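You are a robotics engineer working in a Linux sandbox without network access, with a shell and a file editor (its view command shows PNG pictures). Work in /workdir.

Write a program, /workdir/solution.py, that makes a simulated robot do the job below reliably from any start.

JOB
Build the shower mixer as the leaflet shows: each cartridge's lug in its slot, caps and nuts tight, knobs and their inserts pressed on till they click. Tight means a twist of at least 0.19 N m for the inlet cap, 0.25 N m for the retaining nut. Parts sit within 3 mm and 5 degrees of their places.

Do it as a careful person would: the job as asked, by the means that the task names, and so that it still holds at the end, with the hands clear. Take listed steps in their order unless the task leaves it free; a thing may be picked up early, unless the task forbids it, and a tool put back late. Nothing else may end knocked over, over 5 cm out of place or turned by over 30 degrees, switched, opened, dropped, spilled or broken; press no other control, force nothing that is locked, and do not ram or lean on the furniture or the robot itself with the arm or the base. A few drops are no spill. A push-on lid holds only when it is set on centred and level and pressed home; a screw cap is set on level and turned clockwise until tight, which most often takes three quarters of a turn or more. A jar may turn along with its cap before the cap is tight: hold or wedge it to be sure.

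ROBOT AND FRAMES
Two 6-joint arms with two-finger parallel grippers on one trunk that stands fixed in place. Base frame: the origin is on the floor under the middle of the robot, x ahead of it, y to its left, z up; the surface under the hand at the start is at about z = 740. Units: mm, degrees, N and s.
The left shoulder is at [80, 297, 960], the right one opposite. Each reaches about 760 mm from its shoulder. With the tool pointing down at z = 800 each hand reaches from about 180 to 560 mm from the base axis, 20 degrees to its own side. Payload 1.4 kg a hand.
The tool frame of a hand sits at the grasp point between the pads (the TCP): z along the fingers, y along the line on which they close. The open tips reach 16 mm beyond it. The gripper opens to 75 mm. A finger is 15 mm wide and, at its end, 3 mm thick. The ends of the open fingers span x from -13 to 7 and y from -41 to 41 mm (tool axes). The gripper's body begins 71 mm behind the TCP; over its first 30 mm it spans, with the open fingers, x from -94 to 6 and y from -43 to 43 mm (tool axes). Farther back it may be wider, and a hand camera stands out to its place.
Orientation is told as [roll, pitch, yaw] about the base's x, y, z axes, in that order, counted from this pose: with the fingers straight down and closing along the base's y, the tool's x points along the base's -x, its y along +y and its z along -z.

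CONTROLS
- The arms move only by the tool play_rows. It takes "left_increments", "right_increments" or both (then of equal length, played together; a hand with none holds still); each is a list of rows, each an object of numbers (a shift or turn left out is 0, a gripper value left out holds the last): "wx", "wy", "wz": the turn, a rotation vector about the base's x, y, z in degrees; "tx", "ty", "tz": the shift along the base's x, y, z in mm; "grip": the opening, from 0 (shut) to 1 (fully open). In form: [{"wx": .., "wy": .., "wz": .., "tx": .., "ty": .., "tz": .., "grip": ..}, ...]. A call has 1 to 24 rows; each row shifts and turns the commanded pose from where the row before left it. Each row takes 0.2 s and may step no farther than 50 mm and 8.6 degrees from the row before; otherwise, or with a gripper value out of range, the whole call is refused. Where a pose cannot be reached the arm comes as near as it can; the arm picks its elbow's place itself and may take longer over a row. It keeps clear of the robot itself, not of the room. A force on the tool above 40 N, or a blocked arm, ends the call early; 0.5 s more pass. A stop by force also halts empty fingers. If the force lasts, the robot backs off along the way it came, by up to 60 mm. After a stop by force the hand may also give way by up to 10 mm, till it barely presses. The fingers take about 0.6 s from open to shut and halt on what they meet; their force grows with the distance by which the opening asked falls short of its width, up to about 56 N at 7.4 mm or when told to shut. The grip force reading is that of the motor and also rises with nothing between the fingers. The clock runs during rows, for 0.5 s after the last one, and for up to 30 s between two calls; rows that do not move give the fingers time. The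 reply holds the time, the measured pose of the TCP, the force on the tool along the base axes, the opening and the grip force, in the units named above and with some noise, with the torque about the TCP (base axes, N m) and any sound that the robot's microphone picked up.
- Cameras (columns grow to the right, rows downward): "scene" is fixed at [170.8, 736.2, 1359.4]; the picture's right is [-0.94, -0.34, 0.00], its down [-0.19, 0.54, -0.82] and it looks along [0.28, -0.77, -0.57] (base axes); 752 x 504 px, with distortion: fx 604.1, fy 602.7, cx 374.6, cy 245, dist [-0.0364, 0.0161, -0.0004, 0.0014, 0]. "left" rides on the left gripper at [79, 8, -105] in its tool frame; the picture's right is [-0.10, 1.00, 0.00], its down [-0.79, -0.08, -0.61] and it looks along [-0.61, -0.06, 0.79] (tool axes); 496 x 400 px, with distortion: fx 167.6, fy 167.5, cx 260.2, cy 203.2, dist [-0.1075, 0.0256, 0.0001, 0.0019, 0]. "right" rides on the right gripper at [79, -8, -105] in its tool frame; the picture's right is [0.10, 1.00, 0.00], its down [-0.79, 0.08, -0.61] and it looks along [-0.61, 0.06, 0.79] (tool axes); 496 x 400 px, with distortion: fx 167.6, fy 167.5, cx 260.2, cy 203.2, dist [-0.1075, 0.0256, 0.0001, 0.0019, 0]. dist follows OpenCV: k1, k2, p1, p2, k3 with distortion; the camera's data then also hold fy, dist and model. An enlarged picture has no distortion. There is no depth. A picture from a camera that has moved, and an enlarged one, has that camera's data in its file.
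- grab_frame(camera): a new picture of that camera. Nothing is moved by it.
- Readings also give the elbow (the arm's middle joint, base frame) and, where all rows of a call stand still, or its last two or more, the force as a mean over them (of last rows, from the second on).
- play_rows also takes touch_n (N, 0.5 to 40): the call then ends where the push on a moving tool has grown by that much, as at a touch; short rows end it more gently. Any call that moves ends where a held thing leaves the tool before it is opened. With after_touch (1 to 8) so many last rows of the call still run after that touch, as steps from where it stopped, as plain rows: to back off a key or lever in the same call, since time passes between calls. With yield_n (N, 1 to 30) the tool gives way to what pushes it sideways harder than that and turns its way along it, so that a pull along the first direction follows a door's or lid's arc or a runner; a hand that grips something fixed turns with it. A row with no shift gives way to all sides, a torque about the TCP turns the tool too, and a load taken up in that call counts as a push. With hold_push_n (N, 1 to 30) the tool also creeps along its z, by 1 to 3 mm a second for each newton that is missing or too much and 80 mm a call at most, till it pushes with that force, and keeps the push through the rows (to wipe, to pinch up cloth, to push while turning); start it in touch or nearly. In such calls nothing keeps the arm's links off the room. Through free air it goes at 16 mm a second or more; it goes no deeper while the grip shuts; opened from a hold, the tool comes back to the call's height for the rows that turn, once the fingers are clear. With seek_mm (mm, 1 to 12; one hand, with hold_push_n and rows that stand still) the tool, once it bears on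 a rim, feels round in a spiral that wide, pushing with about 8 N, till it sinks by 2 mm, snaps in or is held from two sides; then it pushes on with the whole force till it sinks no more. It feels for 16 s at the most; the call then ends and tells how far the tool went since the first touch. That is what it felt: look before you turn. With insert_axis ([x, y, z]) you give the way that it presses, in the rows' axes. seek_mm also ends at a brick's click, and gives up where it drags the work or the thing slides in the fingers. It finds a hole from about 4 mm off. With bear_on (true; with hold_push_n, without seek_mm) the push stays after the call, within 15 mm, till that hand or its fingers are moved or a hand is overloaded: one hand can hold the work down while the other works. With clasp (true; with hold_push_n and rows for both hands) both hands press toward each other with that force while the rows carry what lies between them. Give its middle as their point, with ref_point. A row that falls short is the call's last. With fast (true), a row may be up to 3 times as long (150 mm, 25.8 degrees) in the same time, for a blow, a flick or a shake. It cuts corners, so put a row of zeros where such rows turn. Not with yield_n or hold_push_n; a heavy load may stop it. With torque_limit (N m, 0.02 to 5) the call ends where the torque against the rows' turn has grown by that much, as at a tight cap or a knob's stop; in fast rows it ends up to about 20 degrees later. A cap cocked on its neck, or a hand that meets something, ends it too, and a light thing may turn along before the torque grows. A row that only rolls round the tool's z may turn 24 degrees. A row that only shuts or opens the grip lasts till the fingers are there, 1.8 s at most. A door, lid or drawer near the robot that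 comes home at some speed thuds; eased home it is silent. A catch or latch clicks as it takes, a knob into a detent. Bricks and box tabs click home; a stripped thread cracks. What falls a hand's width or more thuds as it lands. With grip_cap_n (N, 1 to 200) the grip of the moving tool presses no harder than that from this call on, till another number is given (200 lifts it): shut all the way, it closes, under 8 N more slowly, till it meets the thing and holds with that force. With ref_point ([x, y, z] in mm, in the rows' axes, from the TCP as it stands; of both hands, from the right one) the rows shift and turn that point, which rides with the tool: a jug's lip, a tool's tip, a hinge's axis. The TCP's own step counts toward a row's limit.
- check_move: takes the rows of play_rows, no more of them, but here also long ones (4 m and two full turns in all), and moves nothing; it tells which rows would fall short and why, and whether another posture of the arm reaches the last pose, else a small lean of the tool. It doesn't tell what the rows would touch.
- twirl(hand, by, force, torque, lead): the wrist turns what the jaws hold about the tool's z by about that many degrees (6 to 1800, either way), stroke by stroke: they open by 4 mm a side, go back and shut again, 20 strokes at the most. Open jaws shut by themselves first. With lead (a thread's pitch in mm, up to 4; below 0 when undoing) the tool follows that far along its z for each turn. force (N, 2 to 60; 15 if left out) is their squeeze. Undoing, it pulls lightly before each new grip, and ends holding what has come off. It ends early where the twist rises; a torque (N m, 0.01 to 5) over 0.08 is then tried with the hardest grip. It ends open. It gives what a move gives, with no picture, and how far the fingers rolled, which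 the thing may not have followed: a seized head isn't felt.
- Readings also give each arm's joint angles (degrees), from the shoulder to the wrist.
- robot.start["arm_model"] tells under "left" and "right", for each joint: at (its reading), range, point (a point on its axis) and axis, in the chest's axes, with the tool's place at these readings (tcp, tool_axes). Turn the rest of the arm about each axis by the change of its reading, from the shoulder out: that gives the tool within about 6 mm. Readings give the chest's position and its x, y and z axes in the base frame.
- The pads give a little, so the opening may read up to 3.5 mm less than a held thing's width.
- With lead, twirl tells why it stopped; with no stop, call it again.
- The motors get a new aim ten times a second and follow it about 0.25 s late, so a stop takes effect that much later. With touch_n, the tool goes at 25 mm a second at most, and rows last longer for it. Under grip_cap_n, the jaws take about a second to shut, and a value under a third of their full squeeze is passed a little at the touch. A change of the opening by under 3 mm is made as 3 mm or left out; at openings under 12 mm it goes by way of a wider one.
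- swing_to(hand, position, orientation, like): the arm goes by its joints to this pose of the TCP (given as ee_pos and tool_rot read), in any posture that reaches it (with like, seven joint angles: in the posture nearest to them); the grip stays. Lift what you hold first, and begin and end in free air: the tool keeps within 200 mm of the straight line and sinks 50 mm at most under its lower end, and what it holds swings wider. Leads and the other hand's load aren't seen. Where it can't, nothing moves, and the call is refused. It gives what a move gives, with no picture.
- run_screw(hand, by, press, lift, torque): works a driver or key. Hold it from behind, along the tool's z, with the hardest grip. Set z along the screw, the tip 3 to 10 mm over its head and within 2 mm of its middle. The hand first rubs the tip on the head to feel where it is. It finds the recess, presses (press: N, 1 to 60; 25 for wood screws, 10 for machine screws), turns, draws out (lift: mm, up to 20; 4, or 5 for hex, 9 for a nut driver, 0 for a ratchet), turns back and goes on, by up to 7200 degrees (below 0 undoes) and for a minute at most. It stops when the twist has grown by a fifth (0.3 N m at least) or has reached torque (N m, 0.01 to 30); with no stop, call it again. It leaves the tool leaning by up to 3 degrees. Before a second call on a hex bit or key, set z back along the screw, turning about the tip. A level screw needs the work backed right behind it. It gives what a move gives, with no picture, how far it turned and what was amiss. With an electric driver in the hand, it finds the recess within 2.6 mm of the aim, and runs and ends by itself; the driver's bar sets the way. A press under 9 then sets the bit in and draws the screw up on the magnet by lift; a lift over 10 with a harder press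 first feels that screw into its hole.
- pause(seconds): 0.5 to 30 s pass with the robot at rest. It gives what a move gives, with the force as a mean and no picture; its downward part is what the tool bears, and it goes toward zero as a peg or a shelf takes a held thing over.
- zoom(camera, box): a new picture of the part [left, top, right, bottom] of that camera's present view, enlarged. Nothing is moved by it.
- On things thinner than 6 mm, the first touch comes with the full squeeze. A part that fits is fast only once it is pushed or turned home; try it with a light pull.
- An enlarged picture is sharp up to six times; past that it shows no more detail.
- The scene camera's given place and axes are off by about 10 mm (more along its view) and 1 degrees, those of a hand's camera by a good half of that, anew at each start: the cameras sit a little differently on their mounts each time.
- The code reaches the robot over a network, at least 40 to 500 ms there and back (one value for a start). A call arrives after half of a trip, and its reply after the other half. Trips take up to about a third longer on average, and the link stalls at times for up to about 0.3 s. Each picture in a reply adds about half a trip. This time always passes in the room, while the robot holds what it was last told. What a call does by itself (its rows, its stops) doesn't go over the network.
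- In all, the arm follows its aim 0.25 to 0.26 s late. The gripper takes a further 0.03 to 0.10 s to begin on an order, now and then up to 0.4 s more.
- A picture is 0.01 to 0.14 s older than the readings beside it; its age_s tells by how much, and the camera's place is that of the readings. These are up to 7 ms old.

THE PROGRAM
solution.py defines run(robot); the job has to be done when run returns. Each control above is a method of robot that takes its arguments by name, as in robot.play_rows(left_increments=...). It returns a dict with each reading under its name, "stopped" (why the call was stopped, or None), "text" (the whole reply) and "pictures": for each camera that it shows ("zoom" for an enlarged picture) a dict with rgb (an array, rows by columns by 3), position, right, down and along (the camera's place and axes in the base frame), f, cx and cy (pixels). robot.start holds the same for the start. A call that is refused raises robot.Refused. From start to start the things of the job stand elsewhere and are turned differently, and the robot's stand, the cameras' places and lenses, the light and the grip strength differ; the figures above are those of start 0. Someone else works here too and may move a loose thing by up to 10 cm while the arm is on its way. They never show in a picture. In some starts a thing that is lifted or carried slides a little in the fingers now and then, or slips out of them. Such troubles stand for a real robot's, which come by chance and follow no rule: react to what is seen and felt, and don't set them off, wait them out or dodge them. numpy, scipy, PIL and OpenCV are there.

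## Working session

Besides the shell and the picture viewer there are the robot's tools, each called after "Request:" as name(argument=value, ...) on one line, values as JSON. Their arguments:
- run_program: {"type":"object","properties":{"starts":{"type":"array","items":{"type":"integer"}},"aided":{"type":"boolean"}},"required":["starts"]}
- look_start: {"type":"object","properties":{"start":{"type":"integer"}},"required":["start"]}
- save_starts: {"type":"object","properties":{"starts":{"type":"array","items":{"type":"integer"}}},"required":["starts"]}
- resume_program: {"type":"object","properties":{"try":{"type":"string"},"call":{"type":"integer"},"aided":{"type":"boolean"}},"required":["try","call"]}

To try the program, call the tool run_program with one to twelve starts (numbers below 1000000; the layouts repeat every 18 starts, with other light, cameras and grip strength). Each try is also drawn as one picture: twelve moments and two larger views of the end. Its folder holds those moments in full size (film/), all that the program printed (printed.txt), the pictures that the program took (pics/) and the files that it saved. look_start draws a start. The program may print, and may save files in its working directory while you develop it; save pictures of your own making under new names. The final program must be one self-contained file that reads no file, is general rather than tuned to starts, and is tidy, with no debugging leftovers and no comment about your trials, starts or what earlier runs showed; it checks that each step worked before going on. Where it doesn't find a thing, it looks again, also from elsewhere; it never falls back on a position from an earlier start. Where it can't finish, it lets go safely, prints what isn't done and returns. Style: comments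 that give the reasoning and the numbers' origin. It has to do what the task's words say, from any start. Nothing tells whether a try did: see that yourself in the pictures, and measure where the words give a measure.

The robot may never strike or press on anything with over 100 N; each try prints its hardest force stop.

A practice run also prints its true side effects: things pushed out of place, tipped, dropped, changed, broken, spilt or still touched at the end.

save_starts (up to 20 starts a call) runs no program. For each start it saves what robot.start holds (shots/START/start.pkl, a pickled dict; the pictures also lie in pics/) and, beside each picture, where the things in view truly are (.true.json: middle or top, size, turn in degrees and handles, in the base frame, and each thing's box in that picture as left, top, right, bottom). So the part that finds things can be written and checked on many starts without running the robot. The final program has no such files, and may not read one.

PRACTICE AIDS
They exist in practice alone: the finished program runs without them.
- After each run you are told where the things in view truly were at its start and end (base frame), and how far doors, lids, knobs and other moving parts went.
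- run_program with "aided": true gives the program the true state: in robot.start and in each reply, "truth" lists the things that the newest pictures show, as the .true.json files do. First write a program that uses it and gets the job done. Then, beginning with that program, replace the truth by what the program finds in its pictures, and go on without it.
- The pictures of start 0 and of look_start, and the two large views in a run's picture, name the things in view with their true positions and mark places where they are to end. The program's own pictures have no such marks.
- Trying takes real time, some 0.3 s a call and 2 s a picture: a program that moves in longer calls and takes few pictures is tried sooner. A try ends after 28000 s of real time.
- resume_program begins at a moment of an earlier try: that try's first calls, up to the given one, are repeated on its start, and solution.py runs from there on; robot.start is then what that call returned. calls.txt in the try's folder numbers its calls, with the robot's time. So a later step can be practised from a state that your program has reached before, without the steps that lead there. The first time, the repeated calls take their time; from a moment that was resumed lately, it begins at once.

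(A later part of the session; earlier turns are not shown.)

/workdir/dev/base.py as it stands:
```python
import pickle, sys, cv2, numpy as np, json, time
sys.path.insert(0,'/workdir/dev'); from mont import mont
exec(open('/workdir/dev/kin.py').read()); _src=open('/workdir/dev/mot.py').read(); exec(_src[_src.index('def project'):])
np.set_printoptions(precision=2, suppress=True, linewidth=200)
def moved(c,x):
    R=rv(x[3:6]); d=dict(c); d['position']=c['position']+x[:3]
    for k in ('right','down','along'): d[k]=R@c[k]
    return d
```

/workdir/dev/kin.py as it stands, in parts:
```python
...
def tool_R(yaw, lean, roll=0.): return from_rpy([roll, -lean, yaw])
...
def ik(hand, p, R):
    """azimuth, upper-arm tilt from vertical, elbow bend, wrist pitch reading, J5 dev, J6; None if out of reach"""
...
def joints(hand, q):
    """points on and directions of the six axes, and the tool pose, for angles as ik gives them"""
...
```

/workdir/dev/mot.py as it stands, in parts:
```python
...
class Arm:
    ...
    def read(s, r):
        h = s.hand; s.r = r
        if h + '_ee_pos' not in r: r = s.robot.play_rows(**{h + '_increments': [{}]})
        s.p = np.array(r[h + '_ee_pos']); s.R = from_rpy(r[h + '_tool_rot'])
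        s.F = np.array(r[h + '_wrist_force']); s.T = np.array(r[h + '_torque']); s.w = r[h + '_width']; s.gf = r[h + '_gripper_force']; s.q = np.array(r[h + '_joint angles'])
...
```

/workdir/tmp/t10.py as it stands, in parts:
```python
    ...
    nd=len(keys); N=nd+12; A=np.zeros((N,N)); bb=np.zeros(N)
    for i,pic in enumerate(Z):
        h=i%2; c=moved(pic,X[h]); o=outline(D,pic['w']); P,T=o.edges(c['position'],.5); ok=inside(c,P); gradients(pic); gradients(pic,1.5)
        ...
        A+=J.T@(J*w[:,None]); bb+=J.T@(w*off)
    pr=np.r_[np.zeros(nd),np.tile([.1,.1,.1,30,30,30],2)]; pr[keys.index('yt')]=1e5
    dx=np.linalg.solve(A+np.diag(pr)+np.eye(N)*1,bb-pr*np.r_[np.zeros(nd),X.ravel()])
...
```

```bash
cd /workdir; cat > tmp/t12.py <<'EOF'
exec(open('dev/base.py').read())
o=pickle.load(open('runs/011_start4/rec.pkl','rb'))
im=np.full((600,1500,3),255,np.uint8)
for h,(hand,rec) in enumerate(o.items()):
    r=[x for x in rec if x[0]=='ramp']; C=np.array([x[1] for x in r]); Q=np.array([x[3] for x in r])
    for j in range(6):
        s=[1,1,-1,-1,1,1][j]; f=lambda a,b:(int(250*j+95+55*s*a),int(300*h+190-55*s*b))
        cv2.line(im,f(-1.5*s,-1.5*s),f(2.5*s,2.5*s),(200,200,200))
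        cv2.polylines(im,[np.array([f(a,b) for a,b in zip(C[:,j],Q[:,j])])],False,(200,0,0),1,cv2.LINE_AA)
    for tag in ('app2','app-2','app4','app-4'):
        Q=np.array([x[3] for x in rec if x[0]==tag]); print(hand,tag,Q.mean(0),Q.std(0))
    sg=1 if h==0 else -1; q0=ik(hand,np.array([550.,130*sg,900]),tool_R(-20*sg,30))
    for tag in ('app2','app4','d2','d1','d1s'):
        Q=np.array([x[3] for x in rec if x[0]==tag]); P=np.array([joints(hand,q0+q)[2]-joints(hand,q0)[2] for q in Q]); print(hand,tag,Q.mean(0),Q.std(0),'xyz',P.mean(0),P.std(0))
cv2.imwrite('tmp/a.png',im)
EOF
python3 tmp/t12.py
```

```text
left app2 [-0.26 -0.61  0.22  0.7  -0.32 -0.4 ] [0.05 0.13 0.31 0.11 0.1  0.07]
left app-2 [ 0.36  1.29 -0.97  0.15  0.5   0.51] [0.04 0.07 0.16 0.15 0.11 0.15]
left app4 [-0.19 -0.53  0.34  0.75 -0.46 -0.3 ] [0.04 0.07 0.07 0.08 0.1  0.08]
left app-4 [ 0.25  0.99 -0.65 -0.27  0.59  0.41] [0.08 0.12 0.19 0.18 0.14 0.14]
left app2 [-0.26 -0.61  0.22  0.7  -0.32 -0.4 ] [0.05 0.13 0.31 0.11 0.1  0.07] xyz [-4.02 -1.8   3.03] [0.74 0.59 0.52]
left app4 [-0.19 -0.53  0.34  0.75 -0.46 -0.3 ] [0.04 0.07 0.07 0.08 0.1  0.08] xyz [-4.75 -1.33  1.58] [0.36 0.25 0.68]
left d2 [ 0.09  0.24 -0.23  0.27  0.04 -0.01] [0.06 0.12 0.19 0.19 0.13 0.09] xyz [ 0.03  0.95 -1.15] [0.83 0.37 1.43]
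left d1 [ 0.11  0.14 -0.04  0.25  0.   -0.04] [0.04 0.08 0.25 0.24 0.01 0.04] xyz [-0.58  1.27 -1.33] [0.61 0.42 0.67]
left d1s [ 0.08  0.2  -0.09  0.18 -0.   -0.04] [0.06 0.1  0.11 0.11 0.06 0.05] xyz [-0.23  0.85 -1.45] [0.71 0.42 0.78]
right app2 [-0.25 -0.79  0.56  0.48 -0.49 -0.37] [0.06 0.12 0.22 0.17 0.09 0.08]
right app-2 [ 0.28  1.13 -0.95 -0.    0.41  0.41] [0.08 0.03 0.14 0.13 0.1  0.11]
right app4 [-0.21 -0.77  0.65  0.44 -0.46 -0.36] [0.07 0.14 0.43 0.22 0.15 0.1 ]
right app-4 [ 0.25  0.88 -0.47 -0.25  0.36  0.29] [0.02 0.13 0.13 0.24 0.07 0.08]
right app2 [-0.25 -0.79  0.56  0.48 -0.49 -0.37] [0.06 0.12 0.22 0.17 0.09 0.08] xyz [-2.4  -4.42  2.95] [0.27 0.48 0.42]
right app4 [-0.21 -0.77  0.65  0.44 -0.46 -0.36] [0.07 0.14 0.43 0.22 0.15 0.1 ] xyz [-2.82 -4.07  2.28] [0.79 0.86 1.03]
right d2 [ 0.11  0.2  -0.31  0.3  -0.14 -0.03] [0.05 0.1  0.19 0.13 0.08 0.05] xyz [-0.15  0.57 -0.32] [0.8  0.36 1.05]
right d1 [ 0.08  0.1  -0.17  0.08 -0.04 -0.01] [0.03 0.14 0.16 0.15 0.08 0.03] xyz [0.18 0.68 0.05] [0.58 0.33 0.84]
right d1s [ 0.07  0.2  -0.28  0.28 -0.05 -0.05] [0.06 0.18 0.15 0.19 0.08 0.09] xyz [-0.22  0.52 -0.52] [0.56 0.41 1.13]
```

View /workdir/tmp/a.png

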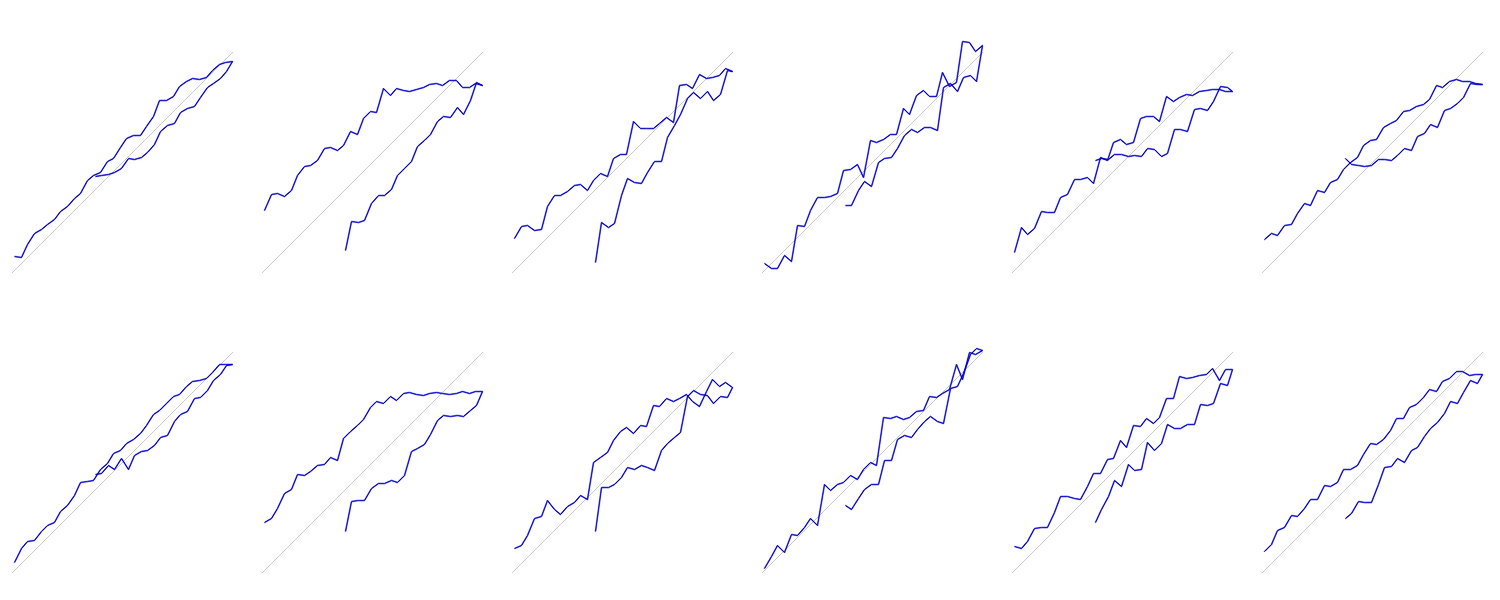

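```bash
cd /workdir; sed -i "s/    for i,pic in enumerate(Z):/    for i,pic in enumerate(Z[:6]):/; s/pr\[keys.index('yt')\]=1e5/pass/" tmp/t10.py; python3 tmp/t10.py | tail -3
mkdir -p src; cat > src/01_geometry.py <<'EOF'
import itertools

import cv2
import numpy as np
from scipy.spatial import ConvexHull
from scipy.spatial.transform import Rotation

# ---------------------------------------------------------------------------------------------
# Geometry. Lengths are in mm, angles in degrees.
# ---------------------------------------------------------------------------------------------

EX, EY, EZ = np.eye(3)
TOOL_DOWN = np.diag([-1.0, 1.0, -1.0])      # the tool's axes at roll = pitch = yaw = 0


def unit(v):
    return v / (np.linalg.norm(v, axis=-1, keepdims=True) + 1e-12)


def wrap(angle):
    return (angle + 180.0) % 360.0 - 180.0


def rot(vector):
    """The matrix of a rotation vector."""
    return cv2.Rodrigues(np.radians(np.asarray(vector, float)))[0]


def rot_vector(matrix):
    return Rotation.from_matrix(matrix).as_rotvec(degrees=True)


def rot_between(a, b):
    """The shortest rotation that takes the direction a to b."""
    axis = np.cross(a, b)
    return rot(unit(axis) * np.degrees(np.arctan2(np.linalg.norm(axis), a @ b)))


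def tool_axes(yaw, lean):
    """The tool heading toward `yaw`, its fingers `lean` ahead of straight down, closing level."""
    return rot(yaw * EZ) @ rot(-lean * EY) @ TOOL_DOWN


class Pose:
    """A rigid placement: a @ b chains two, and calling one maps points."""

    def __init__(self, p=(0, 0, 0), R=None):
        self.p = np.array(p, float)
        self.R = np.eye(3) if R is None else R

    def __matmul__(self, other):
        return Pose(self(other.p), self.R @ other.R)

    def __call__(self, points):
        return np.asarray(points, float) @ self.R.T + self.p

    def inverse(self):
        return Pose(-self.p @ self.R, self.R.T)

    def shifted(self, shift):
        return Pose(self.p + shift, self.R)

    def moved(self, twist, pivot=None):
        """Turned by twist[3:] about the pivot (its own origin if none), shifted by twist[:3]."""
        pivot = self.p if pivot is None else pivot
        turn = rot(twist[3:])
        return Pose(pivot + turn @ (self.p - pivot) + twist[:3], turn @ self.R)

    def twist_to(self, other):
        return np.r_[other.p - self.p, rot_vector(other.R @ self.R.T)]


# The arm, from robot.start["arm_model"]: the first axis stands at FOOT, the shoulder lies 20 mm
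# out from it, then come upper arm, forearm, the link to the wrist's centre, and the hand, whose
# TCP lies 43 mm beside the last axis. The elbow reads 13.76 when it is straight.
FOOT = {"left": np.array([60.0, 300.0, 960.0]), "right": np.array([60.0, -300.0, 960.0])}
SHOULDER, UPPER_ARM, FOREARM, WRIST, HAND, HAND_OFFSET = 20.0, 264.0, 252.3, 73.9, 167.0, 43.0
ELBOW_STRAIGHT = 13.76


def arm_angles(side, pose):
    """The six joint angles that put the tool at a base-frame pose; None if it is too far."""
    x, z = pose.R[:, 0], pose.R[:, 2]
    centre = pose.p - HAND * z - HAND_OFFSET * x - FOOT[side]
    azimuth = np.arctan2(centre[1], centre[0])
    out = np.array([np.cos(azimuth), np.sin(azimuth), 0.0])
    pitch = np.arctan2(z @ out, -z[2])
    r = centre @ out - WRIST * np.sin(pitch) - SHOULDER
    h = centre[2] + WRIST * np.cos(pitch)
    cos_bend = (r * r + h * h - UPPER_ARM ** 2 - FOREARM ** 2) / (2 * UPPER_ARM * FOREARM)
    if abs(cos_bend) > 1:
        return None
    bend = np.arccos(cos_bend)
    upper = np.arctan2(r, h) - np.arctan2(FOREARM * np.sin(bend), UPPER_ARM + FOREARM * cos_bend)
    swing = np.arcsin(z[1] * out[0] - z[0] * out[1])
    ahead = np.cos(pitch) * out + np.sin(pitch) * EZ
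    spin = np.arctan2(np.cross(ahead, x) @ z, -ahead @ x)
    angles = np.degrees([azimuth, upper, bend, np.pi - pitch - upper - bend, swing, spin])
    return angles + ELBOW_STRAIGHT * np.array([0, 0, 1, -1, 0, 0])


def arm_chain(side, q):
    """A point on each joint's axis, the axes, and the tool's pose, for the joint angles q."""
    heading = rot(q[0] * EZ)
    across = heading[:, 1]
    slope = q[1] + q[2] - ELBOW_STRAIGHT
    shoulder = FOOT[side] + SHOULDER * heading[:, 0]
    elbow = shoulder + UPPER_ARM * rot(q[1] * across)[:, 2]
    wrist = elbow + FOREARM * rot(slope * across)[:, 2]
    R = rot((slope + q[3] + ELBOW_STRAIGHT - 180) * across) @ heading @ TOOL_DOWN
    centre, fifth = wrist + WRIST * R[:, 2], -R[:, 0]
    R = rot(q[4] * fifth) @ R
    sixth = -R[:, 2]
    R = rot(q[5] * sixth) @ R
    return (np.array([FOOT[side], shoulder, elbow, wrist, centre, centre]),
            np.array([EZ, across, across, across, fifth, sixth]),
            Pose(centre + HAND * R[:, 2] + HAND_OFFSET * R[:, 0], R))


EOF
cat > src/02_vision.py <<'EOF'
# ---------------------------------------------------------------------------------------------
# Shapes, and laying their edges on a picture.
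# ---------------------------------------------------------------------------------------------

class Shape:
    """Cylinders and convex blocks that hide things, and circles and lines that show as edges."""

    def __init__(self):
        self.cylinders = []     # (foot, axis, radius, height, whether its outline is an edge)
        self.blocks = []        # one row (outward normal, offset) for each face
        self.circles = []       # (centre, axis, radius)
        self.lines = []         # (from, to)

    def lathe(self, steps, marks=(), at=(0, 0, 0), axis=EZ, edges=True):
        """Adds a turned piece: steps are (radius, from, to), marks further circles (radius, at)."""
        at = np.array(at, float)
        self.cylinders += [(at + low * axis, axis, r, high - low, edges) for r, low, high in steps]
        if edges:
            rims = {(r, z) for r, low, high in steps for z in (low, high)}
            self.circles += [(at + z * axis, axis, r) for r, z in sorted(rims) + list(marks)]
        return self

    def block(self, corners):
        self.blocks.append(np.unique(np.round(ConvexHull(corners).equations, 6), axis=0))
        return self

    def box(self, low, high, edges=True):
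        corners = np.array(list(itertools.product(*zip(low, high))), float)
        if edges:
            self.lines += [(corners[i], corners[i | bit])
                           for i in range(8) for bit in (1, 2, 4) if not i & bit]
        return self.block(corners)

    def add(self, other, pose=Pose(), edges=True):
        R = pose.R
        self.cylinders += [(pose(c), R @ a, r, h, e and edges) for c, a, r, h, e in other.cylinders]
        for faces in other.blocks:
            normals = faces[:, :3] @ R.T
            self.blocks.append(np.c_[normals, faces[:, 3] - normals @ pose.p])
        if edges:
            self.circles += [(pose(c), R @ a, r) for c, a, r in other.circles]
            self.lines += [(pose(a), pose(b)) for a, b in other.lines]
        return self

    def _spans(self, start, step, grow):
        """For each solid, grown by `grow`: where the lines start + t * step enter and leave it."""
        for foot, axis, radius, height, _ in self.cylinders:
            offset = start - foot
            z, dz = offset @ axis, step @ axis + 1e-9
            a = (step * step).sum(-1) - dz * dz + 1e-6
            b = (offset * step).sum(-1) - z * dz
            disc = b * b - a * ((offset * offset).sum(-1) - z * z - (radius + grow) ** 2)
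            root = np.sqrt(np.maximum(disc, 0))
            t0, t1 = (-grow - z) / dz, (height + grow - z) / dz
            yield (np.maximum((-b - root) / a, np.minimum(t0, t1)),
                   np.minimum((-b + root) / a, np.maximum(t0, t1)))
        for faces in self.blocks:
            rate = step @ faces[:, :3].T + 1e-9
            t = (grow - faces[:, 3] - start @ faces[:, :3].T) / rate
            yield np.where(rate < 0, t, -np.inf).max(-1), np.where(rate > 0, t, np.inf).min(-1)

    def hides(self, points, eye, grow=-0.25):
        """Which points the shape hides from the eye. It shrinks a little to spare its own edges."""
        hidden = np.zeros(len(points), bool)
        for enter, leave in self._spans(points, eye - points, grow):
            hidden |= np.maximum(enter, 0) < np.minimum(leave, 1)
        return hidden

    def distance(self, points):
        """How far each point lies outside the shape."""
        nearest = np.full(len(points), 1e3)
        for foot, axis, radius, height, _ in self.cylinders:
            offset = points - foot
            z = offset @ axis
            beside = np.sqrt(np.maximum((offset * offset).sum(1) - z * z, 0)) - radius
            beyond = np.maximum(-z, z - height)
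            outside = np.hypot(np.maximum(beside, 0), np.maximum(beyond, 0))
            nearest = np.minimum(nearest, outside + np.minimum(np.maximum(beside, beyond), 0))
        for faces in self.blocks:
            nearest = np.minimum(nearest, (points @ faces[:, :3].T + faces[:, 3]).max(1))
        return nearest

    def edges(self, eye, gap):
        """Points about `gap` apart on the edges that the eye sees, and the edges' directions."""
        points, tangents, lines = [], [], list(self.lines)
        for foot, axis, radius, height, outlined in self.cylinders:
            if outlined:
                toward = eye - foot - ((eye - foot) @ axis) * axis
                cos = min(radius / np.linalg.norm(toward), 1.0)
                beside = np.sqrt(1 - cos * cos) * np.cross(axis, unit(toward))
                for sign in (1, -1):
                    start = foot + radius * (cos * unit(toward) + sign * beside)
                    lines.append((start, start + height * axis))
        for centre, axis, radius in self.circles:
            count = max(16, int(2 * np.pi * radius / gap))
            angle = np.arange(count)[:, None] * 2 * np.pi / count
            u = unit(np.cross(axis, EY if abs(axis[1]) < 0.9 else EX))
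            v = np.cross(axis, u)
            points.append(centre + radius * (np.cos(angle) * u + np.sin(angle) * v))
            tangents.append(np.cos(angle) * v - np.sin(angle) * u)
        for start, end in lines:
            count = max(1, int(np.linalg.norm(end - start) / gap))
            points.append(start + (np.arange(count)[:, None] + 0.5) / count * (end - start))
            tangents.append(np.tile(unit(end - start), (count, 1)))
        points, tangents = np.vstack(points), np.vstack(tangents)
        seen = ~self.hides(points, eye)
        return points[seen], tangents[seen]


class Picture:
    """An enlarged picture (so without distortion). The camera's axes: right, down, along."""

    def __init__(self, data, camera):
        self.rgb = np.asarray(data["rgb"], np.float32)
        self.f, self.centre = data["f"], np.array([data["cx"], data["cy"]])
        self.size = np.array(self.rgb.shape[1::-1])
        self.camera = camera
        self._cache = {}

    def pixels(self, points):
        local = (np.asarray(points, float) - self.camera.p) @ self.camera.R
        return self.centre + self.f * local[..., :2] / np.maximum(local[..., 2:], 1.0)

    def rays(self, pixels):
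        flat = (np.asarray(pixels, float) - self.centre) / self.f
        return unit(np.concatenate([flat, np.ones_like(flat[..., :1])], -1) @ self.camera.R.T)

    def shows(self, points, margin=3):
        uv = self.pixels(points)
        ahead = (np.asarray(points, float) - self.camera.p) @ self.camera.R[:, 2] > 20
        return ahead & np.all((uv > margin) & (uv < self.size - 1 - margin), axis=-1)

    def normals(self, points, tangents):
        """Where edge points fall in the picture, and the directions across the edges there."""
        uv = self.pixels(points)
        along = unit(self.pixels(points + 0.1 * tangents) - uv)
        return uv, np.stack([-along[..., 1], along[..., 0]], -1)

    @staticmethod
    def sample(image, uv):
        grid = np.asarray(uv, np.float32).reshape(-1, uv.shape[-2], 2)
        values = cv2.remap(image, grid, None, cv2.INTER_LINEAR, borderMode=cv2.BORDER_REPLICATE)
        return values.reshape(uv.shape[:-1] + image.shape[2:])

    def colours(self, points):
        return self.sample(self.rgb, self.pixels(points))

    def gradients(self, blur):
        """Colour gradients. Taking the root evens out the grain between light and dark."""
        if blur not in self._cache:
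            smooth = cv2.GaussianBlur(np.sqrt(self.rgb + 8), (0, 0), blur)
            self._cache[blur] = [cv2.Sobel(smooth, -1, *d, scale=1 / 8) for d in ((1, 0), (0, 1))]
        return self._cache[blur]

    def nearest_edges(self, uv, normals, spread):
        """How far along each normal the likeliest edge lies, and how sure that is (0 to 1)."""
        step = max(0.5, spread / 3)
        offsets = np.arange(-9, 10) * step
        along = np.stack([-normals[:, 1], normals[:, 0]], 1)[:, None]
        across = normals[:, None]
        at = uv[:, None] + offsets[:, None] * across
        gx, gy = (sum(self.sample(g, at + k * along) for k in (-1.5, 0, 1.5)) / 3
                  for g in self.gradients(0.8 if spread < 2.5 else 1.5))
        power = np.maximum(np.linalg.norm(gx * across[..., :1] + gy * across[..., 1:], axis=2)
                           - np.linalg.norm(gx * along[..., :1] + gy * along[..., 1:], axis=2), 0)
        before, here, after = power[:, :-2], power[:, 1:-1], power[:, 2:]
        where = offsets[1:-1] + step * np.clip(
            0.5 * (before - after) / np.minimum(before - 2 * here + after, -1e-6), -0.5, 0.5)
        clear = here ** 2 / (here ** 2 + GRAIN ** 2) * np.sqrt(np.minimum(here / (6 * GRAIN), 1))
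        weight = clear * ((here >= before) & (here > after)) * np.exp(-0.5 * (where / spread) ** 2)
        total = weight.sum(1)
        return (weight * where).sum(1) / (total + 1e-9), total / (total + 0.25)

    def edge_maps(self):
        """For eight directions: how clearly an edge runs across that direction at each pixel."""
        if "maps" not in self._cache:
            gx, gy = self.gradients(1.0)
            maps = []
            for angle in np.arange(8) * np.pi / 8:
                c, s = float(np.cos(angle)), float(np.sin(angle))
                power = np.maximum(np.linalg.norm(gx * c + gy * s, axis=2)
                                   - 1.5 * np.linalg.norm(gy * c - gx * s, axis=2), 0)
                maps.append(cv2.GaussianBlur(power / (power + GRAIN), (0, 0), 1.2))
            self._cache["maps"] = np.array(maps)
        return self._cache["maps"]

    def shift_scores(self, uv, normals, reach):
        """How well the edge points lie on edges when all are shifted by up to `reach` pixels."""
        maps = np.pad(self.edge_maps(), ((0, 0), (reach, reach), (reach, reach)))
        bins = np.round(np.arctan2(normals[:, 1], normals[:, 0]) * 8 / np.pi).astype(int) % 8
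        scores = np.zeros((2 * reach + 1, 2 * reach + 1), np.float32)
        for b, (x, y) in zip(bins, np.round(uv).astype(int)):
            scores += maps[b, y:y + 2 * reach + 1, x:x + 2 * reach + 1]
        return scores / len(uv)


GRAIN = 0.12    # the gradient that the cameras' grain and the wood's figure reach on their own


class Fit:
    """Lays a shape's edges on pictures, starting from a pose with a known covariance.

    The covariance is that of a twist about `pivot`. `cover` is a shape, in the pictures' frame,
    behind which edges are ignored. Gives pose, twist, information (the inverse covariance that
    the pictures alone yield), count (of edge points) and support (the share found on an edge).
    """

    def __init__(self, pictures, shape, pose, covariance, pivot, cover=None):
        self.pictures, self.shape, self.start = pictures, shape, pose
        self.pivot, self.cover = pivot, cover or Shape()
        self.covariance, self.prior = covariance, np.linalg.inv(covariance)
        self.twist, self.information = np.zeros(6), np.zeros((6, 6))
        self.support, self.count = 0.0, 0

    @property
    def pose(self):
        return self.start.moved(self.twist, self.pivot)

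    def _edges(self, picture, gap):
        """The shape's visible edge points, `gap` pixels apart, in its own frame."""
        pose, eye = self.pose, picture.camera.p
        scale = np.linalg.norm(self.pivot - eye) / picture.f
        points, tangents = self.shape.edges(pose.inverse()(eye), gap * scale)
        keep = picture.shows(pose(points))
        keep[keep] = ~self.cover.hides(pose(points[keep]), eye, 1.0)
        return points[keep], tangents[keep]

    def _slopes(self, picture, points):
        """How the points' pixels change with the twist."""
        arm = points - self.pivot - self.twist[:3]
        moves = [np.tile(e, (len(points), 1)) for e in np.eye(3)]
        moves += [np.radians(np.cross(e, arm)) for e in np.eye(3)]
        uv = picture.pixels(points)
        return np.stack([(picture.pixels(points + 0.01 * m) - uv) / 0.01 for m in moves], -1)

    def search(self, tries=1):
        """Slides the edges over the first picture, for an error too large for refine.

        With several tries it also varies what a slide cannot mend, such as distance and roll.
        """
        picture = self.pictures[0]
        points, tangents = self._edges(picture, 5)
        if len(points) < 10:
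            return self
        slopes = self._slopes(picture, self.pose(points))
        slide = slopes.mean(0)
        spread = slide @ self.covariance @ slide.T
        gain = self.covariance @ slide.T @ np.linalg.inv(spread)
        reach = int(np.clip(3 * np.sqrt(np.linalg.eigvalsh(spread)[-1]), 4, 120))
        shifts = np.stack(np.meshgrid(*[np.arange(-reach, reach + 1)] * 2), -1)
        unlikely = np.einsum("...i,ij,...j", shifts, np.linalg.inv(spread), shifts)
        values, vectors = np.linalg.eigh(self.covariance - gain @ slide @ self.covariance)
        root = vectors * np.sqrt(np.maximum(values, 0))
        modes = root @ np.linalg.svd((slopes - slide).reshape(-1, 6) @ root, False)[2][:2].T
        steps = np.linspace(-2, 2, tries) if tries > 1 else [0]
        best = -np.inf
        for amounts in itertools.product(steps, steps):
            twist = modes @ amounts
            pose = self.start.moved(twist, self.pivot)
            seen = picture.shows(pose(points))
            if seen.sum() < 10:
                continue
            scores = picture.shift_scores(
                *picture.normals(pose(points[seen]), tangents[seen] @ pose.R.T), reach)
            # The penalty only breaks ties: three standard deviations cost about a twentieth.
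            scores = scores * seen.mean() - 0.005 * (unlikely + np.dot(amounts, amounts))
            if scores.max() > best:
                best = scores.max()
                self.twist = twist + gain @ shifts.reshape(-1, 2)[scores.argmax()]
        return self

    def refine(self, spreads=(4, 2.5, 1.6, 1.1)):
        """Pulls each edge point to the nearest edge, within a shrinking spread of pixels."""
        for spread in spreads:
            edges = [self._edges(picture, 3) for picture in self.pictures]
            self.count = sum(len(points) for points, _ in edges)
            if self.count < 10:
                self.support = 0.0
                return self
            for _ in range(4):
                rows, misses, weights, pose = [], [], [], self.pose
                for picture, (points, tangents) in zip(self.pictures, edges):
                    if len(points):
                        uv, normals = picture.normals(pose(points), tangents @ pose.R.T)
                        miss, weight = picture.nearest_edges(uv, normals, spread)
                        slopes = self._slopes(picture, pose(points))
                        rows.append(np.einsum("ni,nij->nj", normals, slopes))
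                        misses.append(miss)
                        weights.append(weight)
                rows, miss, weight = map(np.concatenate, (rows, misses, weights))
                # Neighbouring points share their errors (chamfers, highlights), so together
                # they count as no more than 60 measurements of 0.7 pixels each.
                trust = weight * min(1.0, 60 / (weight.sum() + 1e-9)) / 0.7 ** 2
                self.information = rows.T @ (rows * trust[:, None])
                self.twist = self.twist + np.linalg.solve(
                    self.information + self.prior,
                    rows.T @ (trust * miss) - self.prior @ self.twist)
            self.support = weight.mean()
        return self


def spread_of(shift, turn):
    """The covariance of a twist with these standard deviations along and about x, y and z."""
    return np.diag(np.r_[np.broadcast_to(shift, 3), np.broadcast_to(turn, 3)].astype(float) ** 2)


EOF
```

```text
{'ya': 2.66, 'yk': 7.47, 'zk': -11.26, 'yb': 20.62, 'zb': -42.66, 'xb': 6.85, 'xt': -6.69, 'xf': -45.57, 'yf': 1.7, 'yt': -0.12}
[[-0.43  1.03  2.1   0.65  0.1  -0.43]
 [-4.09 -3.42  8.44  0.19 -0.09  0.1 ]]
```

```bash
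cd /workdir; ls -la src; wc -l src/*
```

```text
total 32
drwxr-xr-x  2 agent agent  4096 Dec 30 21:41 .
drwxr-xr-x 10 agent agent  4096 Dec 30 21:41 ..
-rw-r--r--  1 agent agent  4537 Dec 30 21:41 01_geometry.py
-rw-r--r--  1 agent agent 15887 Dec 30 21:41 02_vision.py
  119 src/01_geometry.py
  306 src/02_vision.py
  425 total
```

```bash
cd /workdir && ls -la . dev src tmp runs | head -120
```

```text
.:
total 52
drwxr-xr-x 10 agent agent 4096 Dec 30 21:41 .
drwxr-xr-x 22 root  root  4096 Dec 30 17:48 ..
drwxr-xr-x  2 agent agent 4096 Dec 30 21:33 __pycache__
drwxr-xr-x  2 agent agent 4096 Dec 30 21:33 dev
drwxr-xr-x  2 agent agent 4096 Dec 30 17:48 pics
drwxr-xr-x 12 agent agent 4096 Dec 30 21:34 runs
drwxr-xr-x 20 agent agent 4096 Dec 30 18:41 shots
-rw-r--r--  1 agent agent 6593 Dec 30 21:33 solution.py
drwxr-xr-x  2 agent agent 4096 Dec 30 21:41 src
drwxr-xr-x  3 agent agent 4096 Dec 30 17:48 start0
drwxr-xr-x  2 agent agent 4096 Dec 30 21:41 tmp

dev:
total 64
drwxr-xr-x  2 agent agent 4096 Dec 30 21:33 .
drwxr-xr-x 10 agent agent 4096 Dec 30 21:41 ..
-rw-r--r--  1 agent agent  434 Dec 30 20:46 base.py
-rw-r--r--  1 agent agent 1886 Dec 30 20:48 bundle.py
-rw-r--r--  1 agent agent  772 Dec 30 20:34 e1.py
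-rw-r--r--  1 agent agent  473 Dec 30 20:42 e2.py
-rw-r--r--  1 agent agent 1262 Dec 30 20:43 e3.py
-rw-r--r--  1 agent agent  611 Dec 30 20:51 e4.py
-rw-r--r--  1 agent agent 1777 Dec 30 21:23 e5.py
-rw-r--r--  1 agent agent 1564 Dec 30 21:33 e6.py
-rw-r--r--  1 agent agent 6657 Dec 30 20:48 edge.py
-rw-r--r--  1 agent agent 2112 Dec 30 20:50 kin.py
-rwxr-xr-x  1 agent agent  139 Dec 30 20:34 mk.sh
-rw-r--r--  1 agent agent  690 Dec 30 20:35 mont.py
-rw-r--r--  1 agent agent 2917 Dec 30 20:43 mot.py

runs:
total 48
drwxr-xr-x 12 agent agent 4096 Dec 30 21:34 .
drwxr-xr-x 10 agent agent 4096 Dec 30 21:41 ..
drwxr-xr-x  4 agent agent 4096 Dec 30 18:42 002_start0
drwxr-xr-x  3 agent agent 4096 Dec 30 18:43 003_start7
drwxr-xr-x  4 agent agent 4096 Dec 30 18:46 004_start0
drwxr-xr-x  4 agent agent 4096 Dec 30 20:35 005_start0
drwxr-xr-x  4 agent agent 4096 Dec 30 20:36 006_start1
drwxr-xr-x  4 agent agent 4096 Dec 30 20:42 007_start1
drwxr-xr-x  4 agent agent 4096 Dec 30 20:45 008_start0
drwxr-xr-x  4 agent agent 4096 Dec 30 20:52 009_start2
drwxr-xr-x  4 agent agent 4096 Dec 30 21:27 010_start3
drwxr-xr-x  4 agent agent 4096 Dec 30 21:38 011_start4

src:
total 32
drwxr-xr-x  2 agent agent  4096 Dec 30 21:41 .
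drwxr-xr-x 10 agent agent  4096 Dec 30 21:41 ..
-rw-r--r--  1 agent agent  4537 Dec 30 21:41 01_geometry.py
-rw-r--r--  1 agent agent 15887 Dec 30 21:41 02_vision.py

tmp:
total 12412
drwxr-xr-x  2 agent agent    4096 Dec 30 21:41 .
drwxr-xr-x 10 agent agent    4096 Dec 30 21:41 ..
-rw-r--r--  1 agent agent 1584979 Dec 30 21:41 a.png
-rw-r--r--  1 agent agent  919298 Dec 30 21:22 b.png
-rw-r--r--  1 agent agent   17409 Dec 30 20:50 b0.pkl
-rw-r--r--  1 agent agent 3424727 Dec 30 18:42 m0.png
-rw-r--r--  1 agent agent 3186174 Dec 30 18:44 m1.png
-rw-r--r--  1 agent agent 3510100 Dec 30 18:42 m2.png
-rw-r--r--  1 agent agent     670 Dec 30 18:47 t1.py
-rw-r--r--  1 agent agent    2460 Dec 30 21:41 t10.py
-rw-r--r--  1 agent agent    3663 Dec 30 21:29 t11.py
-rw-r--r--  1 agent agent    1028 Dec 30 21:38 t12.py
-rw-r--r--  1 agent agent     510 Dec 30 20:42 t2.py
-rw-r--r--  1 agent agent     705 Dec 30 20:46 t3.py
-rw-r--r--  1 agent agent     954 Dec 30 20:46 t4.py
-rw-r--r--  1 agent agent    2794 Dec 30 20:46 t5.py
-rw-r--r--  1 agent agent    1648 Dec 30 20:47 t6.py
-rw-r--r--  1 agent agent    3175 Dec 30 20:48 t7.py
-rw-r--r--  1 agent agent    1334 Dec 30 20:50 t8.py
-rw-r--r--  1 agent agent     469 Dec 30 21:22 t9.py
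```

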